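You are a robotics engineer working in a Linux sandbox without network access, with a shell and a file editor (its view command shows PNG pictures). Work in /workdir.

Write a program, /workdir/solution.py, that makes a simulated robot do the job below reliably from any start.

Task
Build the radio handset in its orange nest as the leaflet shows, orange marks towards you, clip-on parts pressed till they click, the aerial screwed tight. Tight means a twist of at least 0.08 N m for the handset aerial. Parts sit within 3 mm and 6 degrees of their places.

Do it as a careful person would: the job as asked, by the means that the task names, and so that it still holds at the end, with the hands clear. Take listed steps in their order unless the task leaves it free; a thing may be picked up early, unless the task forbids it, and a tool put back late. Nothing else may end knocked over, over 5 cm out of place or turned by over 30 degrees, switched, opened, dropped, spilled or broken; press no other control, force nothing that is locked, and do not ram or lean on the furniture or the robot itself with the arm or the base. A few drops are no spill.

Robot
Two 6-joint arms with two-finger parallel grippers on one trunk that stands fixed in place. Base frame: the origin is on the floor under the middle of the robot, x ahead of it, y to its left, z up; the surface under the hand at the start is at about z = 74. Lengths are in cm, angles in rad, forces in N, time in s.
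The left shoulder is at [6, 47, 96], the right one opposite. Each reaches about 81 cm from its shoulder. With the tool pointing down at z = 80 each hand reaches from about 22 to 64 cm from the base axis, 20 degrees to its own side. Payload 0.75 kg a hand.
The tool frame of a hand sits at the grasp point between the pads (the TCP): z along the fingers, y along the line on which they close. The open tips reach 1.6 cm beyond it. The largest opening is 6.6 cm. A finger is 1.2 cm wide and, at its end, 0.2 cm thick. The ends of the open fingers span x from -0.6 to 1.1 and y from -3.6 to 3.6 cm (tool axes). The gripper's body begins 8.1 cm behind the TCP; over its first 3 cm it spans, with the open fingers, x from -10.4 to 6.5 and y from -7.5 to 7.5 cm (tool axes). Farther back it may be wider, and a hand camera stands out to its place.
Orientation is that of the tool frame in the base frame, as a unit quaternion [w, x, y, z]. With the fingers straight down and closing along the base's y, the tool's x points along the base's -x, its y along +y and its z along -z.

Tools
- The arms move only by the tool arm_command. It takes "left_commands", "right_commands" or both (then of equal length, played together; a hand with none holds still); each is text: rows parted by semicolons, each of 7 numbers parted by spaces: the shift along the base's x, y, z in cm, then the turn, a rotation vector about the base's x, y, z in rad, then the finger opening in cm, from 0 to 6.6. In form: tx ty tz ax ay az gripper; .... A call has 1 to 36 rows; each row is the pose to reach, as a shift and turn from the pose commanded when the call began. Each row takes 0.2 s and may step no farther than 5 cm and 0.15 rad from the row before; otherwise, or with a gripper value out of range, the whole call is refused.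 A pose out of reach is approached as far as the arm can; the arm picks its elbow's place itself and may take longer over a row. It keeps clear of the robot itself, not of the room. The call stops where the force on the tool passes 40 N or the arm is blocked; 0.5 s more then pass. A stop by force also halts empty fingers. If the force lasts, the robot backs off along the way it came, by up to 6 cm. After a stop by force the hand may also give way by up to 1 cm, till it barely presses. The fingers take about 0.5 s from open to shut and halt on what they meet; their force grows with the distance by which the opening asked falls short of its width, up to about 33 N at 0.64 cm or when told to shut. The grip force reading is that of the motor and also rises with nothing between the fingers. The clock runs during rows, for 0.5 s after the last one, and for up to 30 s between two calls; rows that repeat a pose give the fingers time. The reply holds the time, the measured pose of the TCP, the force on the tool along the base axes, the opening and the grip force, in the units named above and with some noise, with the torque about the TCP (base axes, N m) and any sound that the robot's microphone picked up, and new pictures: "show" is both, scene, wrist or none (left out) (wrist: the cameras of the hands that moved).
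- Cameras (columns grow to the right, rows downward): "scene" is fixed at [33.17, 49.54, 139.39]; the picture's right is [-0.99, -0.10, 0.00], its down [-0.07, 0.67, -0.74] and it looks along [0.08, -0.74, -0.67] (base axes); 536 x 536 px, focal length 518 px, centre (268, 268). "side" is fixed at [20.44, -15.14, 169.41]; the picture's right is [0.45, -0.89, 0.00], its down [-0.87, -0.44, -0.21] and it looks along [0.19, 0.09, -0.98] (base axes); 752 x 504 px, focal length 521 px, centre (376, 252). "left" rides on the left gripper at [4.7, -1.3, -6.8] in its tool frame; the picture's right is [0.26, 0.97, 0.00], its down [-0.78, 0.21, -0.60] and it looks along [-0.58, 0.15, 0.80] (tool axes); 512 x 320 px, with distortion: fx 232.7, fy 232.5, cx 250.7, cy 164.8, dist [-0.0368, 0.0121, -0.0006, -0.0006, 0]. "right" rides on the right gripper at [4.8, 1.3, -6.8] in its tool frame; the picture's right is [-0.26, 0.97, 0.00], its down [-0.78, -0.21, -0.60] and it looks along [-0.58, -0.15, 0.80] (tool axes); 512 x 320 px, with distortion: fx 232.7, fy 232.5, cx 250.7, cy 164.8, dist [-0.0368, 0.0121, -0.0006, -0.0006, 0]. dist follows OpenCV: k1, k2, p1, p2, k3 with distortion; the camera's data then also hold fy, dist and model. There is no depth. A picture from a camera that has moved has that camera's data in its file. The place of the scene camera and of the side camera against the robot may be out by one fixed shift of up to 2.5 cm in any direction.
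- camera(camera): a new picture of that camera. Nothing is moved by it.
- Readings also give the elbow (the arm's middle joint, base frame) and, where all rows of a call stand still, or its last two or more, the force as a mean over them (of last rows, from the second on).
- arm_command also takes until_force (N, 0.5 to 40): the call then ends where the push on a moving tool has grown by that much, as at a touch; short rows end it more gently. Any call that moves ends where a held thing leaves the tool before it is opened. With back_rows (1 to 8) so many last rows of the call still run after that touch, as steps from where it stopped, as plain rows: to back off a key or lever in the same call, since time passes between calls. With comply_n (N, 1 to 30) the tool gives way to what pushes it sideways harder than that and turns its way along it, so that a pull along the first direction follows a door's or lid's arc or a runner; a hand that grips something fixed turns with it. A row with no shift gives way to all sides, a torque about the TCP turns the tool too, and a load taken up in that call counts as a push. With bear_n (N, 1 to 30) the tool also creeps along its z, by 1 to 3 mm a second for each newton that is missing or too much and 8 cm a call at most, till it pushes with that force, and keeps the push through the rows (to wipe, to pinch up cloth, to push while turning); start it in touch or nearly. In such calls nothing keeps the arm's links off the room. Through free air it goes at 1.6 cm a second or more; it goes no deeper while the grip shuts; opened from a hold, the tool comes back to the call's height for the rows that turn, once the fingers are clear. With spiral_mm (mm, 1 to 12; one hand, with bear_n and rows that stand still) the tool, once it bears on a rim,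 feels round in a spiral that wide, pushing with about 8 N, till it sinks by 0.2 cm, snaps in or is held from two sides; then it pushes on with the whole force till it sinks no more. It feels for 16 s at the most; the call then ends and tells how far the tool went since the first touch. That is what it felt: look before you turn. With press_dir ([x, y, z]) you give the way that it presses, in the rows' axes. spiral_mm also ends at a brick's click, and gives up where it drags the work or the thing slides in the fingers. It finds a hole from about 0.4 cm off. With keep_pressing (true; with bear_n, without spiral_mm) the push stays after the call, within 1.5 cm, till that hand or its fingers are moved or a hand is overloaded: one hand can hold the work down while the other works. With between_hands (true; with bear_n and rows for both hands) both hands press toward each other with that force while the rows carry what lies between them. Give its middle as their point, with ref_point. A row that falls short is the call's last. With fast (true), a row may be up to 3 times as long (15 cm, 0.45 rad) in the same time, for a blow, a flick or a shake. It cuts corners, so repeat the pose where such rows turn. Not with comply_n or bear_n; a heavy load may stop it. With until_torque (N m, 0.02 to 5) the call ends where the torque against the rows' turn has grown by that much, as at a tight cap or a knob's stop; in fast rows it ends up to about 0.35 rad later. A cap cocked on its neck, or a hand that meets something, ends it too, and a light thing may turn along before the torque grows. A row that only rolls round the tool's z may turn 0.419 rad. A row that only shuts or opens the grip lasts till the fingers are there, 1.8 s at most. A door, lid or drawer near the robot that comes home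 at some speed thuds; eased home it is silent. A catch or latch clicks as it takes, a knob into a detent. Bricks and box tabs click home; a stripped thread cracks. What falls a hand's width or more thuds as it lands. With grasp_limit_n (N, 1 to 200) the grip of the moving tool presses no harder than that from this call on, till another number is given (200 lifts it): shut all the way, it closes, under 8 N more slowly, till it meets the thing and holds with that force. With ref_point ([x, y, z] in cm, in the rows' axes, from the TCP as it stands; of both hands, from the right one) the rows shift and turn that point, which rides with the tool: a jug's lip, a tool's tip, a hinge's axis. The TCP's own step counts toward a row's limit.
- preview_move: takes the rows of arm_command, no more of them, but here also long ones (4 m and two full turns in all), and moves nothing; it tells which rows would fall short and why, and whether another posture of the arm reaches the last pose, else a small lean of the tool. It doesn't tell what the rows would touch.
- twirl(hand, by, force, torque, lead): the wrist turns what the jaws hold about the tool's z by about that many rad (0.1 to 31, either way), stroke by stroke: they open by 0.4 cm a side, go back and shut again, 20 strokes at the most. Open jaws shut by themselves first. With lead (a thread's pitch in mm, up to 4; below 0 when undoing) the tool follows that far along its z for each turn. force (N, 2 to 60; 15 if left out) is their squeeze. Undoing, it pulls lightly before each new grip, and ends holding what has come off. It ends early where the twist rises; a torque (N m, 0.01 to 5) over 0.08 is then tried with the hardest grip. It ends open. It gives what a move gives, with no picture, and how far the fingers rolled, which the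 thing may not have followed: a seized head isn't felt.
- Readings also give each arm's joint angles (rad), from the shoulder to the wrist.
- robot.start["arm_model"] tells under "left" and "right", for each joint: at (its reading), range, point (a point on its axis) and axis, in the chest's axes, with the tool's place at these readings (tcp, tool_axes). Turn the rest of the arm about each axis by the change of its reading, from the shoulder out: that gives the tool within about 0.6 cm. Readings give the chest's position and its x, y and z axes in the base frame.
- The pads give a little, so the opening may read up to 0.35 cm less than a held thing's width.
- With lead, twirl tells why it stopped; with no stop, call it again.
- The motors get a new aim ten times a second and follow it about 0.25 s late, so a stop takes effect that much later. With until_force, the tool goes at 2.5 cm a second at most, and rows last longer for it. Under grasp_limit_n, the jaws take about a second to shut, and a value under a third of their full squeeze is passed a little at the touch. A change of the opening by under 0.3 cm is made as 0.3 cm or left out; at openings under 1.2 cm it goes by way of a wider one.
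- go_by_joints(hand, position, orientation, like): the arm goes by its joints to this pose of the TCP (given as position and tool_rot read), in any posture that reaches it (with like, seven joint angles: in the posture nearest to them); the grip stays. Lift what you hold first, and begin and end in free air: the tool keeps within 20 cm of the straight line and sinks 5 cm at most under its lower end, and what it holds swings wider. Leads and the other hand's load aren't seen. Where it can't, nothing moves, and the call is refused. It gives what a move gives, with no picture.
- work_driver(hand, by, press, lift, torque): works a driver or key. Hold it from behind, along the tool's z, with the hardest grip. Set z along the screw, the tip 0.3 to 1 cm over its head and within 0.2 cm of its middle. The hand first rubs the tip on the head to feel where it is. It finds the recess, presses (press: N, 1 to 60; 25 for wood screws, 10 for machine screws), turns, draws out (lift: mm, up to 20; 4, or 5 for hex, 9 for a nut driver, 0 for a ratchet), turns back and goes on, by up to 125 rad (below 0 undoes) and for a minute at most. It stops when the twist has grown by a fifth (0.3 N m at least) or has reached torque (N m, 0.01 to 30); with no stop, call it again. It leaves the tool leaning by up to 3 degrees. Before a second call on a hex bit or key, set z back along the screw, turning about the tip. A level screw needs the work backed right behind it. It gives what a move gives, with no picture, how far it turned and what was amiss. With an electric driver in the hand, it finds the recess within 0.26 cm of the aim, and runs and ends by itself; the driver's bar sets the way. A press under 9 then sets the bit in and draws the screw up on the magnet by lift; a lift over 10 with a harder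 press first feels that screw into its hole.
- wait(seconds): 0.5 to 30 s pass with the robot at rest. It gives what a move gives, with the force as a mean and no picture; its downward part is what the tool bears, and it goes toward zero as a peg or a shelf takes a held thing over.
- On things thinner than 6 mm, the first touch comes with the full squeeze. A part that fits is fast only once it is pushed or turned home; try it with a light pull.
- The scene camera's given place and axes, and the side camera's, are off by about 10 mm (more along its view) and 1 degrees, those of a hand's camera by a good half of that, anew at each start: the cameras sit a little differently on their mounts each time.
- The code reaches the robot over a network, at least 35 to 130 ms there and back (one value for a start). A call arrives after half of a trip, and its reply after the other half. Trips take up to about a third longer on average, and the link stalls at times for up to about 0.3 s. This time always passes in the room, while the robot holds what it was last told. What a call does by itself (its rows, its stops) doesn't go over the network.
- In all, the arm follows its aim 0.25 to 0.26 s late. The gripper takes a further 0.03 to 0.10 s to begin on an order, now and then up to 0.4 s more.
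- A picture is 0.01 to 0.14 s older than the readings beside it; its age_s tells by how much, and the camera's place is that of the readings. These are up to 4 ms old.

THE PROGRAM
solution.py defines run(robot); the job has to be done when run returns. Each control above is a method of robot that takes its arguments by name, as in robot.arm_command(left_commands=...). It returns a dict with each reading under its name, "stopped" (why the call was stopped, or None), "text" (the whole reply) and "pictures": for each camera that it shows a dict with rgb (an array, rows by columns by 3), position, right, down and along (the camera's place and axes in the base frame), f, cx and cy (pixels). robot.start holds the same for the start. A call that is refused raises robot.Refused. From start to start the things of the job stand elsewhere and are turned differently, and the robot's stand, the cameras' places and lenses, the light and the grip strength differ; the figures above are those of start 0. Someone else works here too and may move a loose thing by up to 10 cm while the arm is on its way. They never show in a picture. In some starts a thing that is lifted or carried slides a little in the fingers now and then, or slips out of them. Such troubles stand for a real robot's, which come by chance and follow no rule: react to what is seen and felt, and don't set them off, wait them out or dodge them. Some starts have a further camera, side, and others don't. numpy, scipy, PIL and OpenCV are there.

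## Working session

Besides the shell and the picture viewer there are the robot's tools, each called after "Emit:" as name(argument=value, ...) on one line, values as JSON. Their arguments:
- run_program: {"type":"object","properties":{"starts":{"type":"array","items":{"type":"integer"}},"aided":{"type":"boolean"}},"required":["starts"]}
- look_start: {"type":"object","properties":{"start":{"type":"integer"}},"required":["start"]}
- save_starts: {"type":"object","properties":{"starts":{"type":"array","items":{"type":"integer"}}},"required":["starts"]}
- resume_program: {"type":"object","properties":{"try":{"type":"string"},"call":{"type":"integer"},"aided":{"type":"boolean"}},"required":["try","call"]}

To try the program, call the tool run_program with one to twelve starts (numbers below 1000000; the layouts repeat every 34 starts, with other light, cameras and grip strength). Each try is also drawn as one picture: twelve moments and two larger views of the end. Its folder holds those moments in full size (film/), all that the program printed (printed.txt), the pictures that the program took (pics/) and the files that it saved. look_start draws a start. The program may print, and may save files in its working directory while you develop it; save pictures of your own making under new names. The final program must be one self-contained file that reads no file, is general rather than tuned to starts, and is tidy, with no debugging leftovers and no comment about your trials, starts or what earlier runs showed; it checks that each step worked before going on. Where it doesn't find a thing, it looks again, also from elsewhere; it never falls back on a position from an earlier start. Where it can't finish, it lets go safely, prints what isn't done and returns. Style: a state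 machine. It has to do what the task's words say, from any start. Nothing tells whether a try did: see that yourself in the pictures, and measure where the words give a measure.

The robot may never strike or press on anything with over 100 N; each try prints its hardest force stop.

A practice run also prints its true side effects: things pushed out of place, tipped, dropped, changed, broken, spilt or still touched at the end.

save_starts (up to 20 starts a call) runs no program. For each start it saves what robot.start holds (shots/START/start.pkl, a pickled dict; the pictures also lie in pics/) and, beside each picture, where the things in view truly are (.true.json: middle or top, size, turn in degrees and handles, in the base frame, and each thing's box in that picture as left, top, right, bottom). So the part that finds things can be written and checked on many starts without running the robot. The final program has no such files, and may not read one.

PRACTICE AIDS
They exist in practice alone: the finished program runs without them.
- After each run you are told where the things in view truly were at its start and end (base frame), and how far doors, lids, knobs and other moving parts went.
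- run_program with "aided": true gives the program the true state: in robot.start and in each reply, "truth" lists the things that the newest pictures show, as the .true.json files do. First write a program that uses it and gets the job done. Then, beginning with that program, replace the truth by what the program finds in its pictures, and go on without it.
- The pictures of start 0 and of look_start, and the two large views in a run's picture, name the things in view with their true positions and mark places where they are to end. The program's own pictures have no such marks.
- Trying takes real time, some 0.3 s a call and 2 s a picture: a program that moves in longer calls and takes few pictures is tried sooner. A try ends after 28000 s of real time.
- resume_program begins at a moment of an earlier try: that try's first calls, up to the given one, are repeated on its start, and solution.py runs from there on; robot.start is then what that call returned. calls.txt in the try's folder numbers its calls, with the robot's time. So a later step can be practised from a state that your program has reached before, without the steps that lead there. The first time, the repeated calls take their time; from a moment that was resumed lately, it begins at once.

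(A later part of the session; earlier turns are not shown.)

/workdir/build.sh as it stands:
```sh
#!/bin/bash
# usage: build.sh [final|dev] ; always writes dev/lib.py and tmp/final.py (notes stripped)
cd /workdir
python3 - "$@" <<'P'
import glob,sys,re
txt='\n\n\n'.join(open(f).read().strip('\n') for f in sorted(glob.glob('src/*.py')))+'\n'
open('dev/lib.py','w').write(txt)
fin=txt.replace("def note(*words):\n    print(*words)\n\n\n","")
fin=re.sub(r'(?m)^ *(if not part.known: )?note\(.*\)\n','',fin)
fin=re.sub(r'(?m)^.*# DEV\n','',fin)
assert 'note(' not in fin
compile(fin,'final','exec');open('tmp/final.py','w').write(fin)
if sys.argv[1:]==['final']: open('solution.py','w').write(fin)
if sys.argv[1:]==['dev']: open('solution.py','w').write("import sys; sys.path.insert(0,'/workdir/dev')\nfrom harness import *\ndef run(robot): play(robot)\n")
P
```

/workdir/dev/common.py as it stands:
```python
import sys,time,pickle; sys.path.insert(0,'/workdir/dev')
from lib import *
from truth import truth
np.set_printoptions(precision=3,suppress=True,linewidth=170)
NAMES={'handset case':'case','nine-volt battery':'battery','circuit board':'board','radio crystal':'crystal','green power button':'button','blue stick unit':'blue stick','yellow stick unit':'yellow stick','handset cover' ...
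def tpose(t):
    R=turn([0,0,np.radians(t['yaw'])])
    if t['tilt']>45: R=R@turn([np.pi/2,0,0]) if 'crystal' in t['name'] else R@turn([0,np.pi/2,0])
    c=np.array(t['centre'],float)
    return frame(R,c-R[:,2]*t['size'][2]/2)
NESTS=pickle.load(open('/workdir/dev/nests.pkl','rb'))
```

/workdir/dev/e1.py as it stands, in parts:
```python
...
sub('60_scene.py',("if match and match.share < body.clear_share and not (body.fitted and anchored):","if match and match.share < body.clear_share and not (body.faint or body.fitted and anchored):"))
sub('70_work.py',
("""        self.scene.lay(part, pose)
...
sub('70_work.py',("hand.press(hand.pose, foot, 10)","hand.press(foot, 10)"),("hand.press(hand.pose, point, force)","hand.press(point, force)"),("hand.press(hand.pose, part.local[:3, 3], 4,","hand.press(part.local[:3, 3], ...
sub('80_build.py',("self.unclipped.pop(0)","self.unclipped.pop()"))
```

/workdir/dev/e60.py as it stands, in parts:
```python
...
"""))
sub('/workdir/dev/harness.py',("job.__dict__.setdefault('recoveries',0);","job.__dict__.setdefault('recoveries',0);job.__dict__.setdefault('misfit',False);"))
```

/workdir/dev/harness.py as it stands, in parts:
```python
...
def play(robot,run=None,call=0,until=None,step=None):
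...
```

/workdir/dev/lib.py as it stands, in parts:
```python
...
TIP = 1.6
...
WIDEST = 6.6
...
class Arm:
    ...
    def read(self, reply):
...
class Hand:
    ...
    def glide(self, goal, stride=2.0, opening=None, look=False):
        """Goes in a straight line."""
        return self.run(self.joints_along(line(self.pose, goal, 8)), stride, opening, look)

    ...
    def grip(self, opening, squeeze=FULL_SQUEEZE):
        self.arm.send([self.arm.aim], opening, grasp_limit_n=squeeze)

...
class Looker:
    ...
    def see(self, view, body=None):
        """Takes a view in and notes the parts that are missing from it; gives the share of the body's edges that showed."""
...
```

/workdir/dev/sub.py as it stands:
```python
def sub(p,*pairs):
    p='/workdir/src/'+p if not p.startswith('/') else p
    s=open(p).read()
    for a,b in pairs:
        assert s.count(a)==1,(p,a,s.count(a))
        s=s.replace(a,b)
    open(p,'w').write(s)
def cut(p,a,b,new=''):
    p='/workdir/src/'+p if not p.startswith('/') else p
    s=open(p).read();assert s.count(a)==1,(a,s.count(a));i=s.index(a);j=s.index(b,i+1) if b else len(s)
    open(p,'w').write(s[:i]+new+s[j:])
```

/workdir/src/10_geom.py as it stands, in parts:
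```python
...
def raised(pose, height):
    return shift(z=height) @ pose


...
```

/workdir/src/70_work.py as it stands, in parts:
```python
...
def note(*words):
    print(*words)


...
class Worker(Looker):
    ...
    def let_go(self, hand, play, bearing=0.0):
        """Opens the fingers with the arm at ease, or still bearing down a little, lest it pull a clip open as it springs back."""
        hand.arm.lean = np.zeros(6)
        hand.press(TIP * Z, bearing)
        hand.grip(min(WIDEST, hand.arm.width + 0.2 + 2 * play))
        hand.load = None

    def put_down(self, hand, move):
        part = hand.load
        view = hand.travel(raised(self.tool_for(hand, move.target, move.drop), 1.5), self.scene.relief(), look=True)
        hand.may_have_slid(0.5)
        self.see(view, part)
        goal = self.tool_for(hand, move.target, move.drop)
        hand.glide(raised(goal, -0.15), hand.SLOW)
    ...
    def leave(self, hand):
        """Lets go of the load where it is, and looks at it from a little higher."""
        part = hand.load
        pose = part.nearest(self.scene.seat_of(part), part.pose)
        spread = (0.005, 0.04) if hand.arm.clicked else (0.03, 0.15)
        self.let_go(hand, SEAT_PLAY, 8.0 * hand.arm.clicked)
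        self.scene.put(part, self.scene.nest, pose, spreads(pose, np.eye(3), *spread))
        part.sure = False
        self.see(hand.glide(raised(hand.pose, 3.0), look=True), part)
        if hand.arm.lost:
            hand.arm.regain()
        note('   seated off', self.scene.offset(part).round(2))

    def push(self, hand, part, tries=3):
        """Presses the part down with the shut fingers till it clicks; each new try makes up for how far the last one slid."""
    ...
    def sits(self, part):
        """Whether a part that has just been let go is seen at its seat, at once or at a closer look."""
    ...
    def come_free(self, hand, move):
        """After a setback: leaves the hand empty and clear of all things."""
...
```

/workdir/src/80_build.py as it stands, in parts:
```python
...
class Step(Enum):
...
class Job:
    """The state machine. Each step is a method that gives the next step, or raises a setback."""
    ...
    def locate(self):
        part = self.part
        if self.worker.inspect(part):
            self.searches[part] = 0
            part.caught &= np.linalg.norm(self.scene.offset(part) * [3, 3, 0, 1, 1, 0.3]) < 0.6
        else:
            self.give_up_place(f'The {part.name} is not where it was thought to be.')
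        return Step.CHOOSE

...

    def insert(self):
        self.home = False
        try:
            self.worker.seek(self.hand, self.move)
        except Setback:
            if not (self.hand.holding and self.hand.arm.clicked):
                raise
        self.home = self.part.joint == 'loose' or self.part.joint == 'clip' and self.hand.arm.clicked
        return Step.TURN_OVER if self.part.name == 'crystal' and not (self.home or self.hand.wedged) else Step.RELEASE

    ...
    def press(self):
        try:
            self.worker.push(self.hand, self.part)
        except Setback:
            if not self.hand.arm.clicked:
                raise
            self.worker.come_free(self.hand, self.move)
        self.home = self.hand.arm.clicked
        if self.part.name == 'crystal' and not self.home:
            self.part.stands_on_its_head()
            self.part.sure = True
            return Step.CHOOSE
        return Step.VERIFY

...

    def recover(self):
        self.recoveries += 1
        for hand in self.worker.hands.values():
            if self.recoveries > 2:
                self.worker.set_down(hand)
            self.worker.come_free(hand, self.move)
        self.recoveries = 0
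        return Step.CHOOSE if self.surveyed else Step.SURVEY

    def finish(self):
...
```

```bash
cd /workdir/dev && export OPENBLAS_NUM_THREADS=1 && python3 - <<'E'
from sub import *
sub('70_work.py',("""        hand.arm.lean = np.zeros(6)
        hand.press(TIP * Z, bearing)
        hand.grip(min(WIDEST, hand.arm.width + 0.2 + 2 * play))
        hand.load = None
""","""        hand.arm.lean = np.zeros(6)
        with suppress(Setback):
            hand.press(TIP * Z, bearing)
        held = hand.arm.width
        for _ in range(3):
            with suppress(Setback):
                hand.grip(min(WIDEST, held + 0.2 + 2 * play))
            if hand.arm.width > min(held + 0.3, WIDEST - 0.2):
                break
        hand.load = None
"""),
("        part.sure = False\n        self.see(hand.glide(raised(hand.pose, 3.0), look=True), part)\n","        part.sure, self.last_share = False, 0.0\n        self.see(hand.glide(raised(hand.pose, 3.0), look=True), part)\n"))
sub('80_build.py',("""        part = self.part
        part.fitted = self.home and (part.joint == 'clip' or self.worker.sits(part))
""","""        part, home, self.home = self.part, self.home, False
        part.fitted = home and (part.joint == 'clip' or self.worker.sits(part))
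"""),
("    def insert(self):\n        self.home = False\n","    def insert(self):\n"),
("""        try:
            self.worker.push(self.hand, self.part)
        except Setback:
            if not self.hand.arm.clicked:
                raise
            self.worker.come_free(self.hand, self.move)
        self.home = self.hand.arm.clicked
""","""        try:
            self.worker.push(self.hand, self.part)
        finally:
            self.home = self.hand.arm.clicked
"""),
("    def recover(self):\n","    def recover(self):\n        \"\"\"Frees the hands. A part that has gone home just before the setback is left there, and checked.\"\"\"\n"),
("        return Step.CHOOSE if self.surveyed else Step.SURVEY\n","        return Step.VERIFY if self.home else Step.CHOOSE if self.surveyed else Step.SURVEY\n"))
E
cd .. && ./build.sh && grep -n 'self\.home' src/80_build.py && grep '^== ' runs/069_start170/notes.txt | sed -n 1,45p | cut -c1-50 | tr '\n' ';'; ls runs/069_start170/start.pkl; cat > dev/x72.py <<'E'
from harness import *
def go(robot,run,call):
    """Adds an out-of-reach message to chosen replies of the RELEASE step."""
    left=[]
    class R:
        start=robot.start;Refused=robot.Refused
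        def __getattr__(s,k): return getattr(robot,k)
        def arm_command(s,**a):
            r=robot.arm_command(**a)
            if left and left.pop(0): r=dict(r);r['text']+='\nleft hand out of reach\nright hand out of reach';note('   INJECTED')
            return r
    old=Job.release
    def release(self):
        left[:]={'board':[1,0,0],'crystal':[1,1,1,1],'battery':[0,0,1]}.get(self.part.name,[]);return old(self)
    Job.release=release
    play(R(),run,call,until=lambda j,s:j.scene.named['crystal'].fitted)
E
```

```text
34:        self.surveyed = self.last_move = self.home = self.tight = self.undone_clip = self.misfit = False
137:        self.home = self.part.joint == 'loose' or self.part.joint == 'clip' and self.hand.arm.clicked
138:        return Step.TURN_OVER if self.part.name == 'crystal' and not (self.home or self.hand.wedged) else Step.RELEASE
145:        self.tight, self.home = self.worker.screw(self.hand), True
151:        return Step.VERIFY if self.home else Step.CHOOSE if self.part.caught else Step.PRESS
157:            self.home = self.hand.arm.clicked
158:        if self.part.name == 'crystal' and not self.home:
166:        part, home, self.home = self.part, self.home, False
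204:        return Step.VERIFY if self.home else Step.CHOOSE if self.surveyed else Step.SURVEY
== SURVEY  call 0 t 0 cpu 0;== LOCATE case call 20 t 89 cpu 72;== PLAN case call 21 t 122 cpu 75;== PICK case call 21 t 122 cpu 104;== INSERT case call 28 t 170 cpu 108;== RELEASE case call 32 t 187 cpu 113;== VERIFY case call 35 t 191 cpu 116;== LOCATE battery call 35 t 191 cpu 117;== PLAN battery call 36 t 198 cpu 120;== PICK battery call 36 t 198 cpu 120;== INSERT battery call 41 t 212 cpu 123;== RELEASE battery call 45 t 223 cpu 125;== VERIFY battery call 48 t 227 cpu 127;== LOCATE board call 48 t 227 cpu 127;== PLAN board call 49 t 232 cpu 130;== PICK board call 49 t 232 cpu 136;== LAY board call 55 t 259 cpu 139;== PLAN board call 61 t 276 cpu 141;== PICK board call 61 t 276 cpu 141;== INSERT board call 67 t 296 cpu 144;== RECOVER board call 70 t 302 cpu 145;== SEARCH board call 70 t 302 cpu 145;== LOCATE board call 71 t 305 cpu 154;== PLAN board call 72 t 316 cpu 159;== PICK board call 72 t 316 cpu 159;== INSERT board call 78 t 333 cpu 164;== RELEASE board call 88 t 357 cpu 171;== VERIFY board call 91 t 360 cpu 173;== LOCATE crystal call 91 t 360 cpu 173;== PLAN crystal call 93 t 373 cpu 182;== PICK crystal call 93 t 373 cpu 182;== INSERT crystal call 98 t 391 cpu 186;== RELEASE crystal call 102 t 407 cpu 190;== VERIFY crystal call 105 t 411 cpu 192;== LOCATE button call 105 t 411 cpu 192;== PLAN button call 106 t 416 cpu 195;== PICK button call 106 t 416 cpu 195;== INSERT button call 112 t 438 cpu 200;== RELEASE button call 116 t 459 cpu 207;== VERIFY button call 119 t 463 cpu 208;== LOCATE blue stick call 119 t 463 cpu 208;== PLAN blue stick call 120 t 468 cpu 211;== PICK blue stick call 120 t 468 cpu 212;== INSERT blue stick call 126 t 492 cpu 217;== RELEASE blue stick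 call 131 t 510 cpu 222;runs/069_start170/start.pkl
```

```bash
cd /workdir; cmp solution.py tmp/cand_070.py && echo same; cat dev/x72.py; cat build.sh; diff tmp/cand_070.py tmp/final.py
```

```text
same
from harness import *
def go(robot,run,call):
    """Adds an out-of-reach message to chosen replies of the RELEASE step."""
    left=[]
    class R:
        start=robot.start;Refused=robot.Refused
        def __getattr__(s,k): return getattr(robot,k)
        def arm_command(s,**a):
            r=robot.arm_command(**a)
            if left and left.pop(0): r=dict(r);r['text']+='\nleft hand out of reach\nright hand out of reach';note('   INJECTED')
            return r
    old=Job.release
    def release(self):
        left[:]={'board':[1,0,0],'crystal':[1,1,1,1],'battery':[0,0,1]}.get(self.part.name,[]);return old(self)
    Job.release=release
    play(R(),run,call,until=lambda j,s:j.scene.named['crystal'].fitted)
#!/bin/bash
# usage: build.sh [final|dev] ; always writes dev/lib.py and tmp/final.py (notes stripped)
cd /workdir
python3 - "$@" <<'P'
import glob,sys,re
txt='\n\n\n'.join(open(f).read().strip('\n') for f in sorted(glob.glob('src/*.py')))+'\n'
open('dev/lib.py','w').write(txt)
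fin=txt.replace("def note(*words):\n    print(*words)\n\n\n","")
fin=re.sub(r'(?m)^ *(if not part.known: )?note\(.*\)\n','',fin)
fin=re.sub(r'(?m)^.*# DEV\n','',fin)
assert 'note(' not in fin
compile(fin,'final','exec');open('tmp/final.py','w').write(fin)
if sys.argv[1:]==['final']: open('solution.py','w').write(fin)
if sys.argv[1:]==['dev']: open('solution.py','w').write("import sys; sys.path.insert(0,'/workdir/dev')\nfrom harness import *\ndef run(robot): play(robot)\n")
P
2184,2185c2184,2191
<         hand.press(TIP * Z, bearing)
<         hand.grip(min(WIDEST, hand.arm.width + 0.2 + 2 * play))
---
>         with suppress(Setback):
>             hand.press(TIP * Z, bearing)
>         held = hand.arm.width
>         for _ in range(3):
>             with suppress(Setback):
>                 hand.grip(min(WIDEST, held + 0.2 + 2 * play))
>             if hand.arm.width > min(held + 0.3, WIDEST - 0.2):
>                 break
2390c2396
<         part.sure = False
---
>         part.sure, self.last_share = False, 0.0
2682d2687
<         self.home = False
2707,2711c2712,2713
<         except Setback:
<             if not self.hand.arm.clicked:
<                 raise
<             self.worker.come_free(self.hand, self.move)
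<         self.home = self.hand.arm.clicked
---
>         finally:
>             self.home = self.hand.arm.clicked
2720,2721c2722,2723
<         part = self.part
<         part.fitted = self.home and (part.joint == 'clip' or self.worker.sits(part))
---
>         part, home, self.home = self.part, self.home, False
>         part.fitted = home and (part.joint == 'clip' or self.worker.sits(part))
2750a2753
>         """Frees the hands. A part that has gone home just before the setback is left there, and checked."""
2757c2760
<         return Step.CHOOSE if self.surveyed else Step.SURVEY
---
>         return Step.VERIFY if self.home else Step.CHOOSE if self.surveyed else Step.SURVEY
```

```bash
cd /workdir; cat dev/harness.py; sed -n 2170,2205p tmp/final.py; sed -n 2660,2800p tmp/final.py
```

```text
import sys,os; sys.path.insert(0,'/workdir/dev')
from common import *
import lib,traceback,builtins
def _note(*w):
    with open('notes.txt','a') as f: print(*w,file=f)
lib.note=note=_note
lib.print=lambda *w:(_note('>>',*w),builtins.print(*w) if 'fitted.' not in w[0] else None)
class Tap:
    def __init__(s,robot,n=0,start=None): s._r=robot;s.n=n;s.start=start or robot.start;s.Refused=robot.Refused;s.truth={};s.t=0;s.grab(robot.start)
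    def grab(s,r):
        s.t=r.get('t',s.t)
        for t in r.get('truth') or []:
            if t['name'] in NAMES: s.truth[NAMES[t['name']]]=t
    def __getattr__(s,k):
        f=getattr(s._r,k)
        def g(**a):
            try: r=f(**a)
            except s.Refused as e: s.n+=1;note('   REFUSED',e);raise
            s.n+=1;s.grab(r)
            with open('replies.txt','a') as f_: print('#',s.n,k,{x:y for x,y in a.items() if 'commands' not in x},'\n'+'\n'.join(l for l in r['text'].split('\n') if not l.startswith(('chest','truth')))[:1500],file=f_)
            with open('bat.txt','a') as f_:
                tr={NAMES.get(t['name']):t for t in r.get('truth') or []}
                if 'case' in tr: print(s.n,round(s.t,1),k[:4],*[(*tr[n]['centre'],tr[n]['yaw'],tr[n]['tilt']) for n in('case','battery') if n in tr],file=f_)
            if r.get('stopped'): note('   STOP',r['stopped'][:90])
            if r.get('heard'): note('   HEARD',r['heard'])
            return r
        return g
SHAPES={'nest':nest_shape(),**{p.name:p.shape for p in kit()}}
def save(job,step,tag):
    ids={id(b.shape):b.name for b in job.scene.named.values()};ids[id(job.robot)]='robot';ids.update({id(h.arm.reply):'reply' for h in job.worker.hands.values()})
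    class P(pickle.Pickler):
        def persistent_id(s,o): return ids.get(id(o))
    with open(f'ck_{tag}.pkl','wb') as f: P(f).dump((job,step.name,job.robot.truth))
def load(path,robot):
    class U(pickle.Unpickler):
        def persistent_load(s,k): return robot if k=='robot' else robot._r.start if k=='reply' else SHAPES[k]
    job,step,tr=U(open(path,'rb')).load()
    for p in [Body('nest',SHAPES['nest'],2,(UPRIGHT,)),*kit()]:
        b=job.scene.named[p.name]
        for k,v in p.__dict__.items():
            if k in('seat','entry','holds','slack','faint','clear_share','falls','rests') or k not in b.__dict__: b.__dict__[k]=v
    job.__dict__.setdefault('recoveries',0);job.__dict__.setdefault('misfit',False);job.__dict__.setdefault('tight',False);job.__dict__.setdefault('undone_clip',False);job.__dict__.setdefault('dead_ends',0);job.__dict__.setdefault('failed_picks',0);job.scene.nest.fitted=True;job.__dict__.setdefault('unclipped',[]);[(h.arm.__dict__.setdefault('popped',False),h.__dict__.setdefault('load_shares',[])) for h in job.worker.hands.values()]
    robot.truth={**tr,**robot.truth};return job,Step[step]
TAP=[None]
_take=Scene.take_in
def take_in(self,view,only=None):
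    pri={b.name:view.sees(b) for b in self.others(view,None)}
    m=_take(self,view,only)
    if TAP[0]:
        pickle.dump(dict(joints=view.joints,side=view.hand.side,mount=view.hand.calibration.mount,width=view.width,cam=view.pose,prior=pri,post={b.name:view.sees(b) for b in self.others(view,None)},merits={b.name:x for b,x in m.items()},held=view.hand.load and view.hand.load.name,meta=view.meta),open('v%03d.pkl'%view.call,'wb'))
        note('   [v%03d]'%view.call)
    return m
Scene.take_in=take_in
_init=HandView.__init__
def init(self,picture,hand,width): _init(self,picture,hand,width);self.meta={k:v for k,v in picture.items() if k!='rgb'};self.call=TAP[0].n if TAP[0] else 0
HandView.__init__=init
def versus(job):
    out=[]
    for p in job.scene.parts:
        t=job.robot.truth.get(p.name)
        if t and p.known: out.append('%s %s'%(p.name,(p.middle-t['centre']).round(1)))
        else: out.append(p.name+' ?')
    note('   vs truth',' '.join(out))
def play(robot,run=None,call=0,until=None,step=None):
    if run:
        src=f'/workdir/runs/{run}';robot=Tap(robot,call,pickle.load(open(src+'/start.pkl','rb')));job,at=load(f'{src}/ck_{call}.pkl',robot)
    else:
        robot=Tap(robot);job,at=Job(robot),Step.SURVEY
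    step=Step[step] if step else at
    pickle.dump(robot.start,open('start.pkl','wb'));TAP[0]=robot
    while step is not Step.DONE:
        if step.name!='CHOOSE': note('==',step.name,job.part.name if job.part else '','call',robot.n,'t',round(robot.t),'cpu',round(time.process_time()))
        if step.name not in('PLAN','VERIFY'): save(job,step,robot.n)
        if until and until(job,step): break
        before=step
        try: step=job.advance(step)
        except Exception: note(traceback.format_exc());builtins.print('CRASH',traceback.format_exc()[-200:]);return
        if before.name=='SURVEY': versus(job)
        if before.name=='VERIFY' and (t:=robot.truth.get(job.part.name)): note('   truth',t['centre'],t['yaw'],t['tilt'])
        hand.may_have_slid(1.0)
        return True

    def lift(self, hand):
        self.see(hand.glide(raised(hand.pose, 1.5), look=True), hand.load)

    def tool_for(self, hand, target, like):
        """The tool pose, nearest to like, at which the load lies at the target."""
        part = hand.load
        return part.nearest(target, like @ part.local) @ inverse(part.local)

    def let_go(self, hand, play, bearing=0.0):
        """Opens the fingers with the arm at ease, or still bearing down a little, lest it pull a clip open as it springs back."""
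        hand.arm.lean = np.zeros(6)
        with suppress(Setback):
            hand.press(TIP * Z, bearing)
        held = hand.arm.width
        for _ in range(3):
            with suppress(Setback):
                hand.grip(min(WIDEST, held + 0.2 + 2 * play))
            if hand.arm.width > min(held + 0.3, WIDEST - 0.2):
                break
        hand.load = None

    def put_down(self, hand, move):
        part = hand.load
        view = hand.travel(raised(self.tool_for(hand, move.target, move.drop), 1.5), self.scene.relief(), look=True)
        hand.may_have_slid(0.5)
        self.see(view, part)
        goal = self.tool_for(hand, move.target, move.drop)
        hand.glide(raised(goal, -0.15), hand.SLOW)
        pose = part.pose
        self.let_go(hand, PLAY)
        self.scene.lay(part, pose)
        part.sure = self.see(hand.glide(hand.pose @ shift(z=-STANDOFF), look=True), part) > 0.4
        part.sure &= not part.faint and part.last_seen is None
        self.dead_ends += not moves
        if self.dead_ends >= self.MOST_DEAD_ENDS:
            return Step.FINISH
        if (not moves or self.failed_picks >= 3) and self.part.merit < 0.58:
            self.give_up_place(f'The {self.part.name} cannot be taken from where it seems to be.')
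            return Step.CHOOSE
        if not moves:
            return Step.LOCATE
        self.move, self.last_move = moves[0], len(moves) == 1
        return Step.PICK if self.part.sure else Step.LOCATE

    def pick(self):
        self.picks[self.part] += 1
        self.failed_picks += 1
        self.hand = self.worker.hands[self.move.side]
        if not self.worker.take(self.worker.use(self.move.side), self.part, self.move):
            return Step.CHOOSE
        self.failed_picks = 0
        if self.part.caught:
            return Step.SCREW
        self.worker.lift(self.hand)
        return Step.INSERT if self.last_move else Step.LAY

    def lay(self):
        self.worker.put_down(self.hand, self.move)
        return Step.CHOOSE

    def insert(self):
        try:
            self.worker.seek(self.hand, self.move)
        except Setback:
            if not (self.hand.holding and self.hand.arm.clicked):
                raise
        self.home = self.part.joint == 'loose' or self.part.joint == 'clip' and self.hand.arm.clicked
        return Step.TURN_OVER if self.part.name == 'crystal' and not (self.home or self.hand.wedged) else Step.RELEASE

    def turn_over(self):
        self.worker.turn_over(self.hand, self.move.grasp)
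        return Step.CHOOSE

    def screw(self):
        self.tight, self.home = self.worker.screw(self.hand), True
        return Step.RELEASE

    def release(self):
        """A thread that has only caught is gripped anew, in the way that is best for turning."""
        self.worker.leave(self.hand)
        return Step.VERIFY if self.home else Step.CHOOSE if self.part.caught else Step.PRESS

    def press(self):
        try:
            self.worker.push(self.hand, self.part)
        finally:
            self.home = self.hand.arm.clicked
        if self.part.name == 'crystal' and not self.home:
            self.part.stands_on_its_head()
            self.part.sure = True
            return Step.CHOOSE
        return Step.VERIFY

    def verify(self):
        """A click shows that a clip is home; any other part has to be seen at its seat."""
        part, home, self.home = self.part, self.home, False
        part.fitted = home and (part.joint == 'clip' or self.worker.sits(part))
        if not part.fitted:
            part.sure = False
            raise Setback(f'the {part.name} is not home')
        print(f'The {part.name} is fitted.')
        return Step.CHOOSE

    def review(self):
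        """Looks the handset over: at the end, when a part would not go in, and after a pop, which tells of a clip come undone."""
        self.misfit = False
        missing, popped = self.worker.missing(self.scene.exposed), False
        for hand in self.worker.hands.values():
            popped, hand.arm.popped = popped or hand.arm.popped, False
        for part in missing:
            print(f'The {part.name} is no longer at its seat.')
            self.scene.lose(part)
        if popped and not missing:
            clips = [part for part in self.scene.exposed if part.joint == 'clip']
            self.unclipped, self.undone_clip = clips[-1:] + clips, True
        return Step.CHOOSE if self.unclipped or self.foreman.loose() else Step.FINISH

    def press_again(self):
        """Presses on one clip after the other, the last one fitted first and last, till the one that came undone clicks."""
        self.hand.arm.clicked = False
        self.worker.push(self.worker.use(self.hand.side), self.unclipped.pop())
        if self.hand.arm.clicked:
            self.unclipped, self.undone_clip = [], False
        return Step.CHOOSE

    def recover(self):
        """Frees the hands. A part that has gone home just before the setback is left there, and checked."""
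        self.recoveries += 1
        for hand in self.worker.hands.values():
            if self.recoveries > 2:
                self.worker.set_down(hand)
            self.worker.come_free(hand, self.move)
        self.recoveries = 0
        return Step.VERIFY if self.home else Step.CHOOSE if self.surveyed else Step.SURVEY

    def finish(self):
        worker = self.worker
        for side, hand in worker.hands.items():
            for action in (lambda: worker.come_free(hand, self.move), lambda: worker.set_down(hand), lambda: worker.park(side)):
                with suppress(Setback, self.robot.Refused):
                    action()
        undone = [part.name for part in self.foreman.loose()]
        if undone:
            print(f'Not fitted: {", ".join(undone)}.')
        elif not self.tight:
            print('All parts are fitted, but the aerial was not felt to be tight.')
        elif self.undone_clip:
            print('All parts are fitted, but a clip that came undone was not heard to click again.')
        else:
            print('The handset is built.')
        return Step.DONE


def run(robot):
    job, step = Job(robot), Step.SURVEY
    while step is not Step.DONE:
        step = job.advance(step)
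```

```bash
cd /workdir; ./build.sh; ls runs/069_start170 | head -50 | tr '\n' ' '; cat > solution.py <<'E'
import sys; sys.path.insert(0,'/workdir/dev')
from x72 import *
def run(robot): go(robot,'069_start170',41)
E
python3 - <<'E'
import re
s=open('/workdir/dev/harness.py').read()
if 'job.home=False' not in s:
    s=s.replace("    robot.truth={**tr,**robot.truth};return job,Step[step]","    if step in('INSERT','PICK','LOCATE','CHOOSE'): job.home=False\n    robot.truth={**tr,**robot.truth};return job,Step[step]")
    open('/workdir/dev/harness.py','w').write(s)
E
```

```text
bat.txt calls.txt film.png notes.txt printed.txt replies.txt solution.py start.pkl v006.pkl v007.pkl v009.pkl v011.pkl v012.pkl v013.pkl v014.pkl v015.pkl v016.pkl v017.pkl v018.pkl v020.pkl v021.pkl v023.pkl v028.pkl v029.pkl v030.pkl v035.pkl v036.pkl v037.pkl v041.pkl v042.pkl v048.pkl v049.pkl v051.pkl v055.pkl v057.pkl v061.pkl v063.pkl v067.pkl v071.pkl v072.pkl v073.pkl v078.pkl v079.pkl v080.pkl v091.pkl v092.pkl v093.pkl v094.pkl v098.pkl v099.pkl 
```

Emit:
resume_program(try="069_start170", call=41, aided=true)

```text
start 170: the program crashed; ended at 212 s after 0 calls; force stops 0; side effects: handset battery is still touched; picture: runs/072_start170/film.png
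truly, at the start (base frame, cm): handset case middle [30.7, 0.3, 74.8], turned 110.0 degrees; nine-volt battery middle [33.4, -27.4, 74.8], turned -62.0 degrees; circuit board middle [47.2, 9.4, 74.8], turned -2.0 degrees; radio crystal middle [36.9, -21.5, 74.4], turned -35.0 degrees; green power button middle [49.6, -1.3, 74.6], turned 178.0 degrees; blue stick unit middle [40.7, -6.4, 75.3], turned 171.0 degrees; yellow stick unit middle [32.5, -19.4, 75.3], turned 66.0 degrees; handset cover middle [48.4, -31.8, 76.0], turned -82.0 degrees; handset aerial middle [55.6, -26.6, 78.5], turned -104.0 degrees; red lamp lens middle [32.8, -9.7, 74.7], turned 89.0 degrees; blue thumb cap middle [40.2, -26.5, 74.7], turned 28.0 degrees; yellow thumb cap middle [39.3, -16.6, 74.7], turned -17.0 degrees; new white gear middle [40.2, 25.5, 75.1], turned -90.0 degrees; green gear middle [47.2, 35.9, 76.2], turned -90.0 degrees; handset leaflet middle [74.0, -10.7, 87.3], turned -97.0 degrees
truly, at the end (base frame, cm): handset case middle [46.7, -13.1, 75.4], turned -90.0 degrees; nine-volt battery middle [33.6, -27.3, 76.3], turned -62.0 degrees; circuit board middle [47.2, 9.4, 74.8], turned -2.0 degrees; radio crystal middle [36.9, -21.5, 74.4], turned -35.0 degrees; green power button middle [49.6, -1.3, 74.6], turned 178.0 degrees; blue stick unit middle [40.7, -6.4, 75.3], turned 171.0 degrees; yellow stick unit middle [32.5, -19.4, 75.3], turned 66.0 degrees; handset cover middle [48.4, -31.8, 76.0], turned -82.0 degrees; handset aerial middle [55.6, -26.6, 78.5], turned -104.0 degrees; red lamp lens middle [32.8, -9.7, 74.7], turned 89.0 degrees; blue thumb cap middle [40.2, -26.5, 74.7], turned 28.0 degrees; yellow thumb cap middle [39.3, -16.6, 74.7], turned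 -17.0 degrees; red thumb nut middle [47.2, 42.0, 80.3], turned -90.0 degrees; clear bridge middle [47.2, 42.0, 79.1], turned -90.0 degrees; blue gear middle [47.2, 42.0, 76.8], turned -90.0 degrees; gearbox case middle [47.2, 42.0, 77.6], turned -90.0 degrees
Traceback (most recent call last):
  File "solution.py", line 3, in run
    def run(robot): go(robot,'069_start170',41)
                    ~~^^^^^^^^^^^^^^^^^^^^^^^^^
  File "/workdir/dev/x72.py", line 16, in go
    play(R(),run,call,until=lambda j,s:j.scene.named['crystal'].fitted)
    ~~~~^^^^^^^^^^^^^^^^^^^^^^^^^^^^^^^^^^^^^^^^^^^^^^^^^^^^^^^^^^^^^^^
  File "/workdir/dev/harness.py", line 67, in play
    src=f'/workdir/runs/{run}';robot=Tap(robot,call,pickle.load(open(src+'/start.pkl','rb')));job,at=load(f'{src}/ck_{call}.pkl',robot)
                                                                                                     ~~~~^^^^^^^^^^^^^^^^^^^^^^^^^^^^^^
  File "/workdir/dev/harness.py", line 37, in load
    job,step,tr=U(open(path,'rb')).load()
                  ~~~~^^^^^^^^^^^
FileNotFoundError: [Errno 2] No such file or directory: '/workdir/runs/069_start170/ck_41.pkl'
```

```bash
cd /workdir; cp tmp/cand_070.py solution.py; cat runs/072*/notes.txt | grep -v '\[v' | cut -c1-170 | tail -90
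```

```text
cat: 'runs/072*/notes.txt': No such file or directory
```

```bash
cd /workdir; find . -name 'ck_*.pkl' | sed 's/\/ck_.*//' | sort | uniq -c | tail -20; ls runs/069_start170 | grep -v '^v' | tr '\n' ' '; cat runs/069_start170/solution.py | head; grep -n '==' runs/069_start170/notes.txt | head -30; grep -n "def come_free" -A28 tmp/final.py; grep -n "def leave" -B1 -A22 tmp/final.py
```

```text
      1 ./runs/053_start109
      1 ./runs/053_start111
      1 ./runs/053_start113
      3 ./runs/053_start114
      2 ./runs/053_start116
      1 ./runs/053_start128
      3 ./runs/058_start117
      1 ./runs/058_start119
      2 ./runs/058_start120
      1 ./runs/058_start123
      2 ./runs/058_start126
      3 ./runs/058_start132
      2 ./runs/061_start133
      2 ./runs/061_start134
      2 ./runs/061_start135
      1 ./runs/061_start139
      1 ./runs/061_start146
      1 ./runs/061_start159
      1 ./runs/069_start175
      1 ./tmp
bat.txt calls.txt film.png notes.txt printed.txt replies.txt solution.py start.pkl import sys; sys.path.insert(0,'/workdir/dev')
from x69 import *
def run(robot): go(robot,[([('cover',0),('battery',0)],[]),([('cover',1),('case',0)],[]),([('board',0),('yellow stick',0),('cover',0)],[]),
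 ([],['case','battery','blue stick','cover']),([],['board','yellow stick','button','cover','aerial'])])
2:== SURVEY  call 0 t 0 cpu 0
40:== LOCATE case call 20 t 89 cpu 72
44:== PLAN case call 21 t 122 cpu 75
46:== PICK case call 21 t 122 cpu 104
53:== INSERT case call 28 t 170 cpu 108
60:== RELEASE case call 32 t 187 cpu 113
64:== VERIFY case call 35 t 191 cpu 116
68:== LOCATE battery call 35 t 191 cpu 117
72:== PLAN battery call 36 t 198 cpu 120
74:== PICK battery call 36 t 198 cpu 120
81:== INSERT battery call 41 t 212 cpu 123
86:== RELEASE battery call 45 t 223 cpu 125
90:== VERIFY battery call 48 t 227 cpu 127
94:== LOCATE board call 48 t 227 cpu 127
98:== PLAN board call 49 t 232 cpu 130
100:== PICK board call 49 t 232 cpu 136
107:== LAY board call 55 t 259 cpu 139
113:== PLAN board call 61 t 276 cpu 141
115:== PICK board call 61 t 276 cpu 141
122:== INSERT board call 67 t 296 cpu 144
125:== RECOVER board call 70 t 302 cpu 145
126:== SEARCH board call 70 t 302 cpu 145
130:== LOCATE board call 71 t 305 cpu 154
134:== PLAN board call 72 t 316 cpu 159
136:== PICK board call 72 t 316 cpu 159
143:== INSERT board call 78 t 333 cpu 164
155:== RELEASE board call 88 t 357 cpu 171
159:== VERIFY board call 91 t 360 cpu 173
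162:== LOCATE crystal call 91 t 360 cpu 173
170:== PLAN crystal call 93 t 373 cpu 182
2450:    def come_free(self, hand, move):
2451-        """After a setback: leaves the hand empty and clear of all things."""
2452-        part = hand.load
2453-        if part and part.caught:
2454-            self.leave(hand)
2455-            if self.last_share < 0.3:
2456-                self.scene.lose(part)
2457-        elif part and not hand.holding:
2458-            hand.load = None
2459-            self.scene.lose(part)
2460-        if self.scene.nest.known and self.scene.relief().headroom(hand.pose[None], hand.points(), 1.0)[0] < 3:
2461-            hand.glide(raised(hand.pose, 3.0))
2462-        if hand.arm.lost:
2463-            hand.arm.regain()
2464-        if hand.load:
2465-            self.put_aside(hand, move.grasp)
2466-            part.sure = False
2467-
2468-
2469-# ---------------------------------------------------------------- what to move next
2470-
2471-
2472-class Foreman:
2473-    """Chooses the next move: that of the part that is due, unless another has to be shifted first."""
2474-
2475-    def __init__(self, scene, hands):
2476-        self.scene, self.hands = scene, list(hands.values())
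2477-        self.outlooks = {}
2478-
2388-
2389:    def leave(self, hand):
2390-        """Lets go of the load where it is, and looks at it from a little higher."""
2391-        part = hand.load
2392-        pose = part.nearest(self.scene.seat_of(part), part.pose)
2393-        spread = (0.005, 0.04) if hand.arm.clicked else (0.03, 0.15)
2394-        self.let_go(hand, SEAT_PLAY, 8.0 * hand.arm.clicked)
2395-        self.scene.put(part, self.scene.nest, pose, spreads(pose, np.eye(3), *spread))
2396-        part.sure, self.last_share = False, 0.0
2397-        self.see(hand.glide(raised(hand.pose, 3.0), look=True), part)
2398-        if hand.arm.lost:
2399-            hand.arm.regain()
2400-
2401-    def push(self, hand, part, tries=3):
2402-        """Presses the part down with the shut fingers till it clicks; each new try makes up for how far the last one slid."""
2403-        spot = {'cover': (-1.6, 0.4, COVER_TOP), 'board': (-1, -0.3, BOARD_TOP)}.get(part.name)
2404-        place = apply(part.pose, spot) if spot else np.r_[part.middle[:2], apply(part.pose, part.shape.hull)[:, 2].max()]
2405-        cost, goal, tip = hand.touching(place, self.scene.relief(without=[part]))
2406-        if np.isinf(cost):
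2407-            raise Setback(f'there is no room to press on the {part.name}')
2408-        hand.travel(raised(goal, 2.0), self.scene.relief(), 0.0)
2409-        trim = np.zeros(2)
2410-        for _ in range(tries):
2411-            hand.land(shift(*trim) @ goal, 1.0)
```

```bash
cd /workdir; nproc; cat > solution.py <<'E'
import sys; sys.path.insert(0,'/workdir/dev')
from x72 import *
def run(robot): go(robot,None,0)
E
```

```text
2
```

Emit:
run_program(starts=[170], aided=true)

```text
start 170: the program ran to its end; ended at 355 s after 128 calls; force stops 1, the hardest at 40 N; side effects: none; picture: runs/073_start170/film.png
truly, at the start (base frame, cm): handset case middle [30.7, 0.3, 74.8], turned 110.0 degrees; nine-volt battery middle [33.4, -27.4, 74.8], turned -62.0 degrees; circuit board middle [47.2, 9.4, 74.8], turned -2.0 degrees; radio crystal middle [36.9, -21.5, 74.4], turned -35.0 degrees; green power button middle [49.6, -1.3, 74.6], turned 178.0 degrees; blue stick unit middle [40.7, -6.4, 75.3], turned 171.0 degrees; yellow stick unit middle [32.5, -19.4, 75.3], turned 66.0 degrees; handset cover middle [48.4, -31.8, 76.0], turned -82.0 degrees; handset aerial middle [55.6, -26.6, 78.5], turned -104.0 degrees; red lamp lens middle [32.8, -9.7, 74.7], turned 89.0 degrees; blue thumb cap middle [40.2, -26.5, 74.7], turned 28.0 degrees; yellow thumb cap middle [39.3, -16.6, 74.7], turned -17.0 degrees; new white gear middle [40.2, 25.5, 75.1], turned -90.0 degrees; green gear middle [47.2, 35.9, 76.2], turned -90.0 degrees; handset leaflet middle [74.0, -10.7, 87.3], turned -97.0 degrees
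truly, at the end (base frame, cm): handset case middle [46.6, -13.1, 75.4], turned -90.0 degrees; nine-volt battery middle [46.6, -13.1, 75.8], turned -90.0 degrees; circuit board middle [46.6, -13.1, 76.6], turned -90.0 degrees; radio crystal middle [47.7, -13.1, 77.7], turned 89.0 degrees; green power button middle [49.6, -1.3, 74.6], turned 178.0 degrees; blue stick unit middle [40.7, -6.4, 75.3], turned 171.0 degrees; yellow stick unit middle [32.5, -19.4, 75.3], turned 66.0 degrees; handset cover middle [48.4, -31.8, 76.0], turned -82.0 degrees; handset aerial middle [55.6, -26.6, 78.5], turned -104.0 degrees; red lamp lens middle [32.8, -9.7, 74.7], turned 89.0 degrees; blue thumb cap middle [40.2, -26.5, 74.7], turned 28.0 degrees; yellow thumb cap middle [39.3, -16.6, 74.7], turned -17.0 degrees; handset leaflet middle [74.0, -10.7, 87.3], turned -97.0 degrees; clear bridge middle [47.2, 42.0, 79.1], turned -90.0 degrees; gearbox case middle [47.2, 42.0, 77.6], turned -90.0 degrees; new white gear middle [40.2, 25.5, 75.1], turned -90.0 degrees
Setback in RELEASE: the right arm was stopped: out of reach
Setback in INSERT: the left arm was stopped: stopped in row 3 (left hand): the force on the tool passed its limit at 40 N (the readings are from after the stop); the commanded pose is now the measured one
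Setback in RELEASE: the right arm was stopped: out of reach
Setback in RECOVER: the right arm was stopped: out of reach
```

```bash
cd /workdir; cp tmp/cand_070.py solution.py; cat runs/073*/notes.txt | grep -v '\[v' | cut -c1-170 | tail -100
```

```text
== LOCATE board call 53 t 182 cpu 38
   see nest:0.66 board:0.77 case:0.89 button:0.85 blue stick:0.91 | [-0.    0.   -0.   -0.01 -0.07  0.  ]
   inspect board 0.77 0.73 0.55 [-0.02  0.01  0.   -0.01 -0.1   0.02]
== PLAN board call 54 t 186 cpu 39
   plan board [('left', 10.8, -45)]
== PICK board call 54 t 186 cpu 40
   see nest:0.80 board:0.75 button:0.87 case:0.62 | [ 0.    0.    0.   -0.02 -0.04  0.01]
   miss [-0.02  0.01  0.03]
   width 4.48 of 4.6 miss [ 0.07 -0.1   0.02] 33.0
   see nest:0.83 board:0.58 button:0.91 | [ 0.01 -0.01 -0.01  0.07 -0.01  0.09]
== INSERT board call 60 t 203 cpu 41
   vantage [-4.  -0.1  0.8]
   see case:0.64 board:0.63 cover:0.91 yellow stick:0.85 nest:0.56 blue stick:0.95 yellow cap:0.98 battery:0.77 | [ 0.    0.01  0.    0.04  0.01 -0.05]
   see nest:0.95 board:0.64 yellow stick:0.83 case:0.63 aerial:0.86 cover:0.84 yellow cap:0.97 blue stick:0.91 | [ 0.  0.  0. -0.  0. -0.]
   peck [0. 0.] [ 0.27 -0.04  0.46] [ 0.27 -0.05  0.45] [ 5.6 -6.3  8.7] False 4.48
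   peck [0. 0.] [ 0.   -0.06  0.39] [-0.09  0.04  0.18] [-0.5  0.4 10. ] False 4.48
   press 16 [-0.13  0.04  0.07] [ 8.  -7.4 14. ] False
   press 22 [-0.13  0.05  0.01] [ 14.4 -17.3  19.9] False
   STOP stopped in row 3 (left hand): the force on the tool passed its limit at 40 N (the readings
>> Setback in INSERT: the left arm was stopped: stopped in row 3 (left hand): the force on the tool passed its limit at 40 N (the readings are from after the stop); the c
== RECOVER board call 69 t 223 cpu 43
   see nest:0.80 case:0.60 yellow stick:0.81 battery:0.28 board:0.48 aerial:0.90 blue stick:0.82 | [-0.02 -0.02  0.    0.03 -0.01  0.18]
   miss [ 0.09  0.04 -0.01]
   see nest:0.82 case:0.61 board:0.76 yellow stick:0.83 aerial:0.97 button:0.85 blue stick:0.88 | [-0.   -0.    0.    0.05  0.11 -0.03]
== REVIEW board call 76 t 235 cpu 45
   review nest:0.80 case:0.74 battery:0.71 yellow stick:0.83 board:0.73 cover:0.91 blue stick:0.81 blue cap:0.98 yellow cap:0.97
== LOCATE board call 77 t 241 cpu 46
   see board:0.84 nest:0.96 lens:0.96 blue stick:0.81 | [-0.    0.    0.   -0.01  0.01  0.  ]
   inspect board 0.84 0.78 0.61 [-0.01 -0.   -0.   -0.01  0.01  0.02]
== PLAN board call 78 t 244 cpu 46
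   plan board [('right', 0.8, 0)]
== PICK board call 78 t 244 cpu 46
   see board:0.76 nest:0.87 case:0.63 blue stick:0.79 | [-0.    0.    0.    0.   -0.04 -0.01]
   miss [-0.03 -0.07 -0.05]
   width 4.48 of 4.6 miss [-0.06 -0.05 -0.06] 33.3
   see nest:0.82 board:0.71 blue stick:0.73 case:0.58 | [-0.   -0.   -0.   -0.01 -0.01  0.03]
== INSERT board call 84 t 263 cpu 48
   vantage [-4.  -0.1  0.8]
   see case:0.77 nest:0.99 board:0.70 battery:0.49 lens:0.98 button:0.95 | [ 0.01 -0.   -0.    0.01  0.    0.  ]
   see board:0.70 nest:0.98 case:0.88 lens:0.98 | [-0.   -0.    0.    0.   -0.01 -0.  ]
   peck [0. 0.] [0.01 0.19 0.55] [0.03 0.19 0.54] [-3.  -2.3  9.1] False 4.48
   peck [0. 0.] [-0.15 -0.1   0.53] [-0.11 -0.09  0.54] [-5.8 -5.1  9.2] False 4.48
   peck [0. 0.] [0.1  0.09 0.51] [0.11 0.08 0.51] [-2.2 -3.5 10.2] False 4.48
   peck [0. 0.] [0.01 0.   0.29] [ 0.   -0.02  0.25] [-1.4 -1.3  8.5] False 4.48
   press 16 [0.03 0.01 0.27] [-4.7 -3.9 16.3] False
   HEARD snap
   press 22 [ 0.06 -0.04  0.17] [-4.  -4.3 22. ] True
== RELEASE board call 96 t 285 cpu 50
   INJECTED
   see nest:0.85 board:0.72 case:0.60 button:0.85 lens:0.97 yellow cap:0.99 | [ 0.   -0.   -0.    0.05 -0.02  0.07]
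   seated off [ 0.   -0.   -0.    0.06 -0.02  0.07]
== VERIFY board call 100 t 290 cpu 51
>> The board is fitted.
   truth [46.6, -13.1, 76.6] -90.0 0
== LOCATE crystal call 100 t 290 cpu 51
   see board:0.66 nest:0.69 case:0.62 cover:0.89 yellow stick:0.79 blue stick:0.73 yellow cap:0.92 blue cap:0.89 crystal:0.75 | [ 0.    0.02 -0.   -0.06 -0.   -0.01]
   inspect crystal 0.75 0.67 0.67 [-0.    1.6   0.   -0.78  0.17  0.67]
   see board:0.71 nest:0.59 case:0.66 yellow stick:0.72 cover:0.70 blue cap:0.97 crystal:0.73 | [-0.   -0.   -0.    0.01 -0.05  0.07]
   inspect crystal 0.73 0.72 0.72 [ 0.    1.61  0.01 -0.75 -0.01  0.87]
== PLAN crystal call 102 t 297 cpu 53
   plan crystal [('right', 1.2, 0), ('right', 8.2, 45)]
== PICK crystal call 102 t 297 cpu 55
   see board:0.65 case:0.61 cover:0.82 nest:0.72 yellow stick:0.77 blue cap:0.92 yellow cap:0.96 crystal:0.80 | [-0.   -0.   -0.    0.01 -0.02 -0.04]
   miss [0.05 0.07 0.06]
   width 1.19 of 1.3 miss [0.08 0.15 0.05] 32.7
   see case:0.78 board:0.70 yellow stick:0.75 cover:0.75 nest:0.88 blue cap:0.93 crystal:0.30 | [0. 0. 0. 0. 0. 0.]
== LAY crystal call 107 t 308 cpu 56
   see nest:0.90 yellow stick:0.80 yellow cap:0.97 case:0.61 crystal:0.68 | [-0.01 -0.    0.   -0.01  0.03 -0.13]
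   miss [-0.02  0.16 -0.13]
   see nest:0.89 case:0.66 yellow stick:0.78 yellow cap:0.97 crystal:0.90 board:0.63 | [ 0.    0.    0.   -0.04 -0.    0.19]
== LOCATE crystal call 112 t 320 cpu 57
   see nest:0.94 yellow stick:0.80 case:0.71 blue cap:0.92 lens:0.97 crystal:0.92 | [-0.   -0.    0.   -0.01 -0.01 -0.01]
   inspect crystal 0.92 0.76 0.76 [-3.13 -0.01 -0.   -0.01 -0.22  1.46]
   see yellow stick:0.81 lens:0.85 yellow cap:0.85 crystal:0.68 | [ 0.   -0.   -0.    0.01  0.    0.01]
   inspect crystal 0.68 0.63 0.63 [-0.    0.01 -3.14  0.03 -0.12 -0.06]
== PLAN crystal call 114 t 325 cpu 59
   plan crystal [('right', 8.1, 45)]
== PICK crystal call 114 t 325 cpu 59
   see board:0.65 nest:0.77 case:0.70 cover:0.86 yellow stick:0.84 lens:0.88 yellow cap:0.96 aerial:0.87 crystal:0.61 | [ 0.   -0.   -0.    0.08  0.02 -0.02]
   miss [-0.05 -0.02 -0.05]
   width 1.19 of 1.3 miss [-0.01 -0.08 -0.06] 32.4
   see nest:0.76 board:0.61 cover:0.91 case:0.60 aerial:0.89 lens:0.76 yellow stick:0.92 yellow cap:0.80 blue cap:0.92 crystal:0.78 | [ 0.01 -0.    0.    0.    0.1   0.01
== INSERT crystal call 119 t 335 cpu 61
   vantage [0.  0.  0.2]
   see nest:0.81 board:0.67 case:0.82 cover:0.89 button:0.82 crystal:0.54 | [ 0.01  0.   -0.   -0.   -0.01 -0.05]
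   peck [0. 0.] [0.05 0.2  0.4 ] [0.08 0.03 0.17] [4.1 5.3 6.4] False 1.19
   HEARD snap
   press 16 [0.09 0.03 0.13] [ 4.5  3.7 15.3] True
== RELEASE crystal call 123 t 349 cpu 62
   INJECTED
   INJECTED
   INJECTED
>> Setback in RELEASE: the right arm was stopped: out of reach
== RECOVER crystal call 126 t 352 cpu 62
   INJECTED
>> Setback in RECOVER: the right arm was stopped: out of reach
== RECOVER crystal call 127 t 354 cpu 62
== VERIFY crystal call 128 t 354 cpu 62
>> The crystal is fitted.
   truth [47.7, -13.1, 77.7] 89.0 0
```

```bash
cd /workdir; ./build.sh final; cp solution.py tmp/cand_074.py; rm -rf tmp/src_074; cp -r src tmp/src_074; python3 -m pyflakes solution.py 2>/dev/null | head; grep -nE 'open\(|pickle|note\(|DEV|truth|sys\.path' solution.py | head; wc -l solution.py
```

```text
2783 solution.py
```

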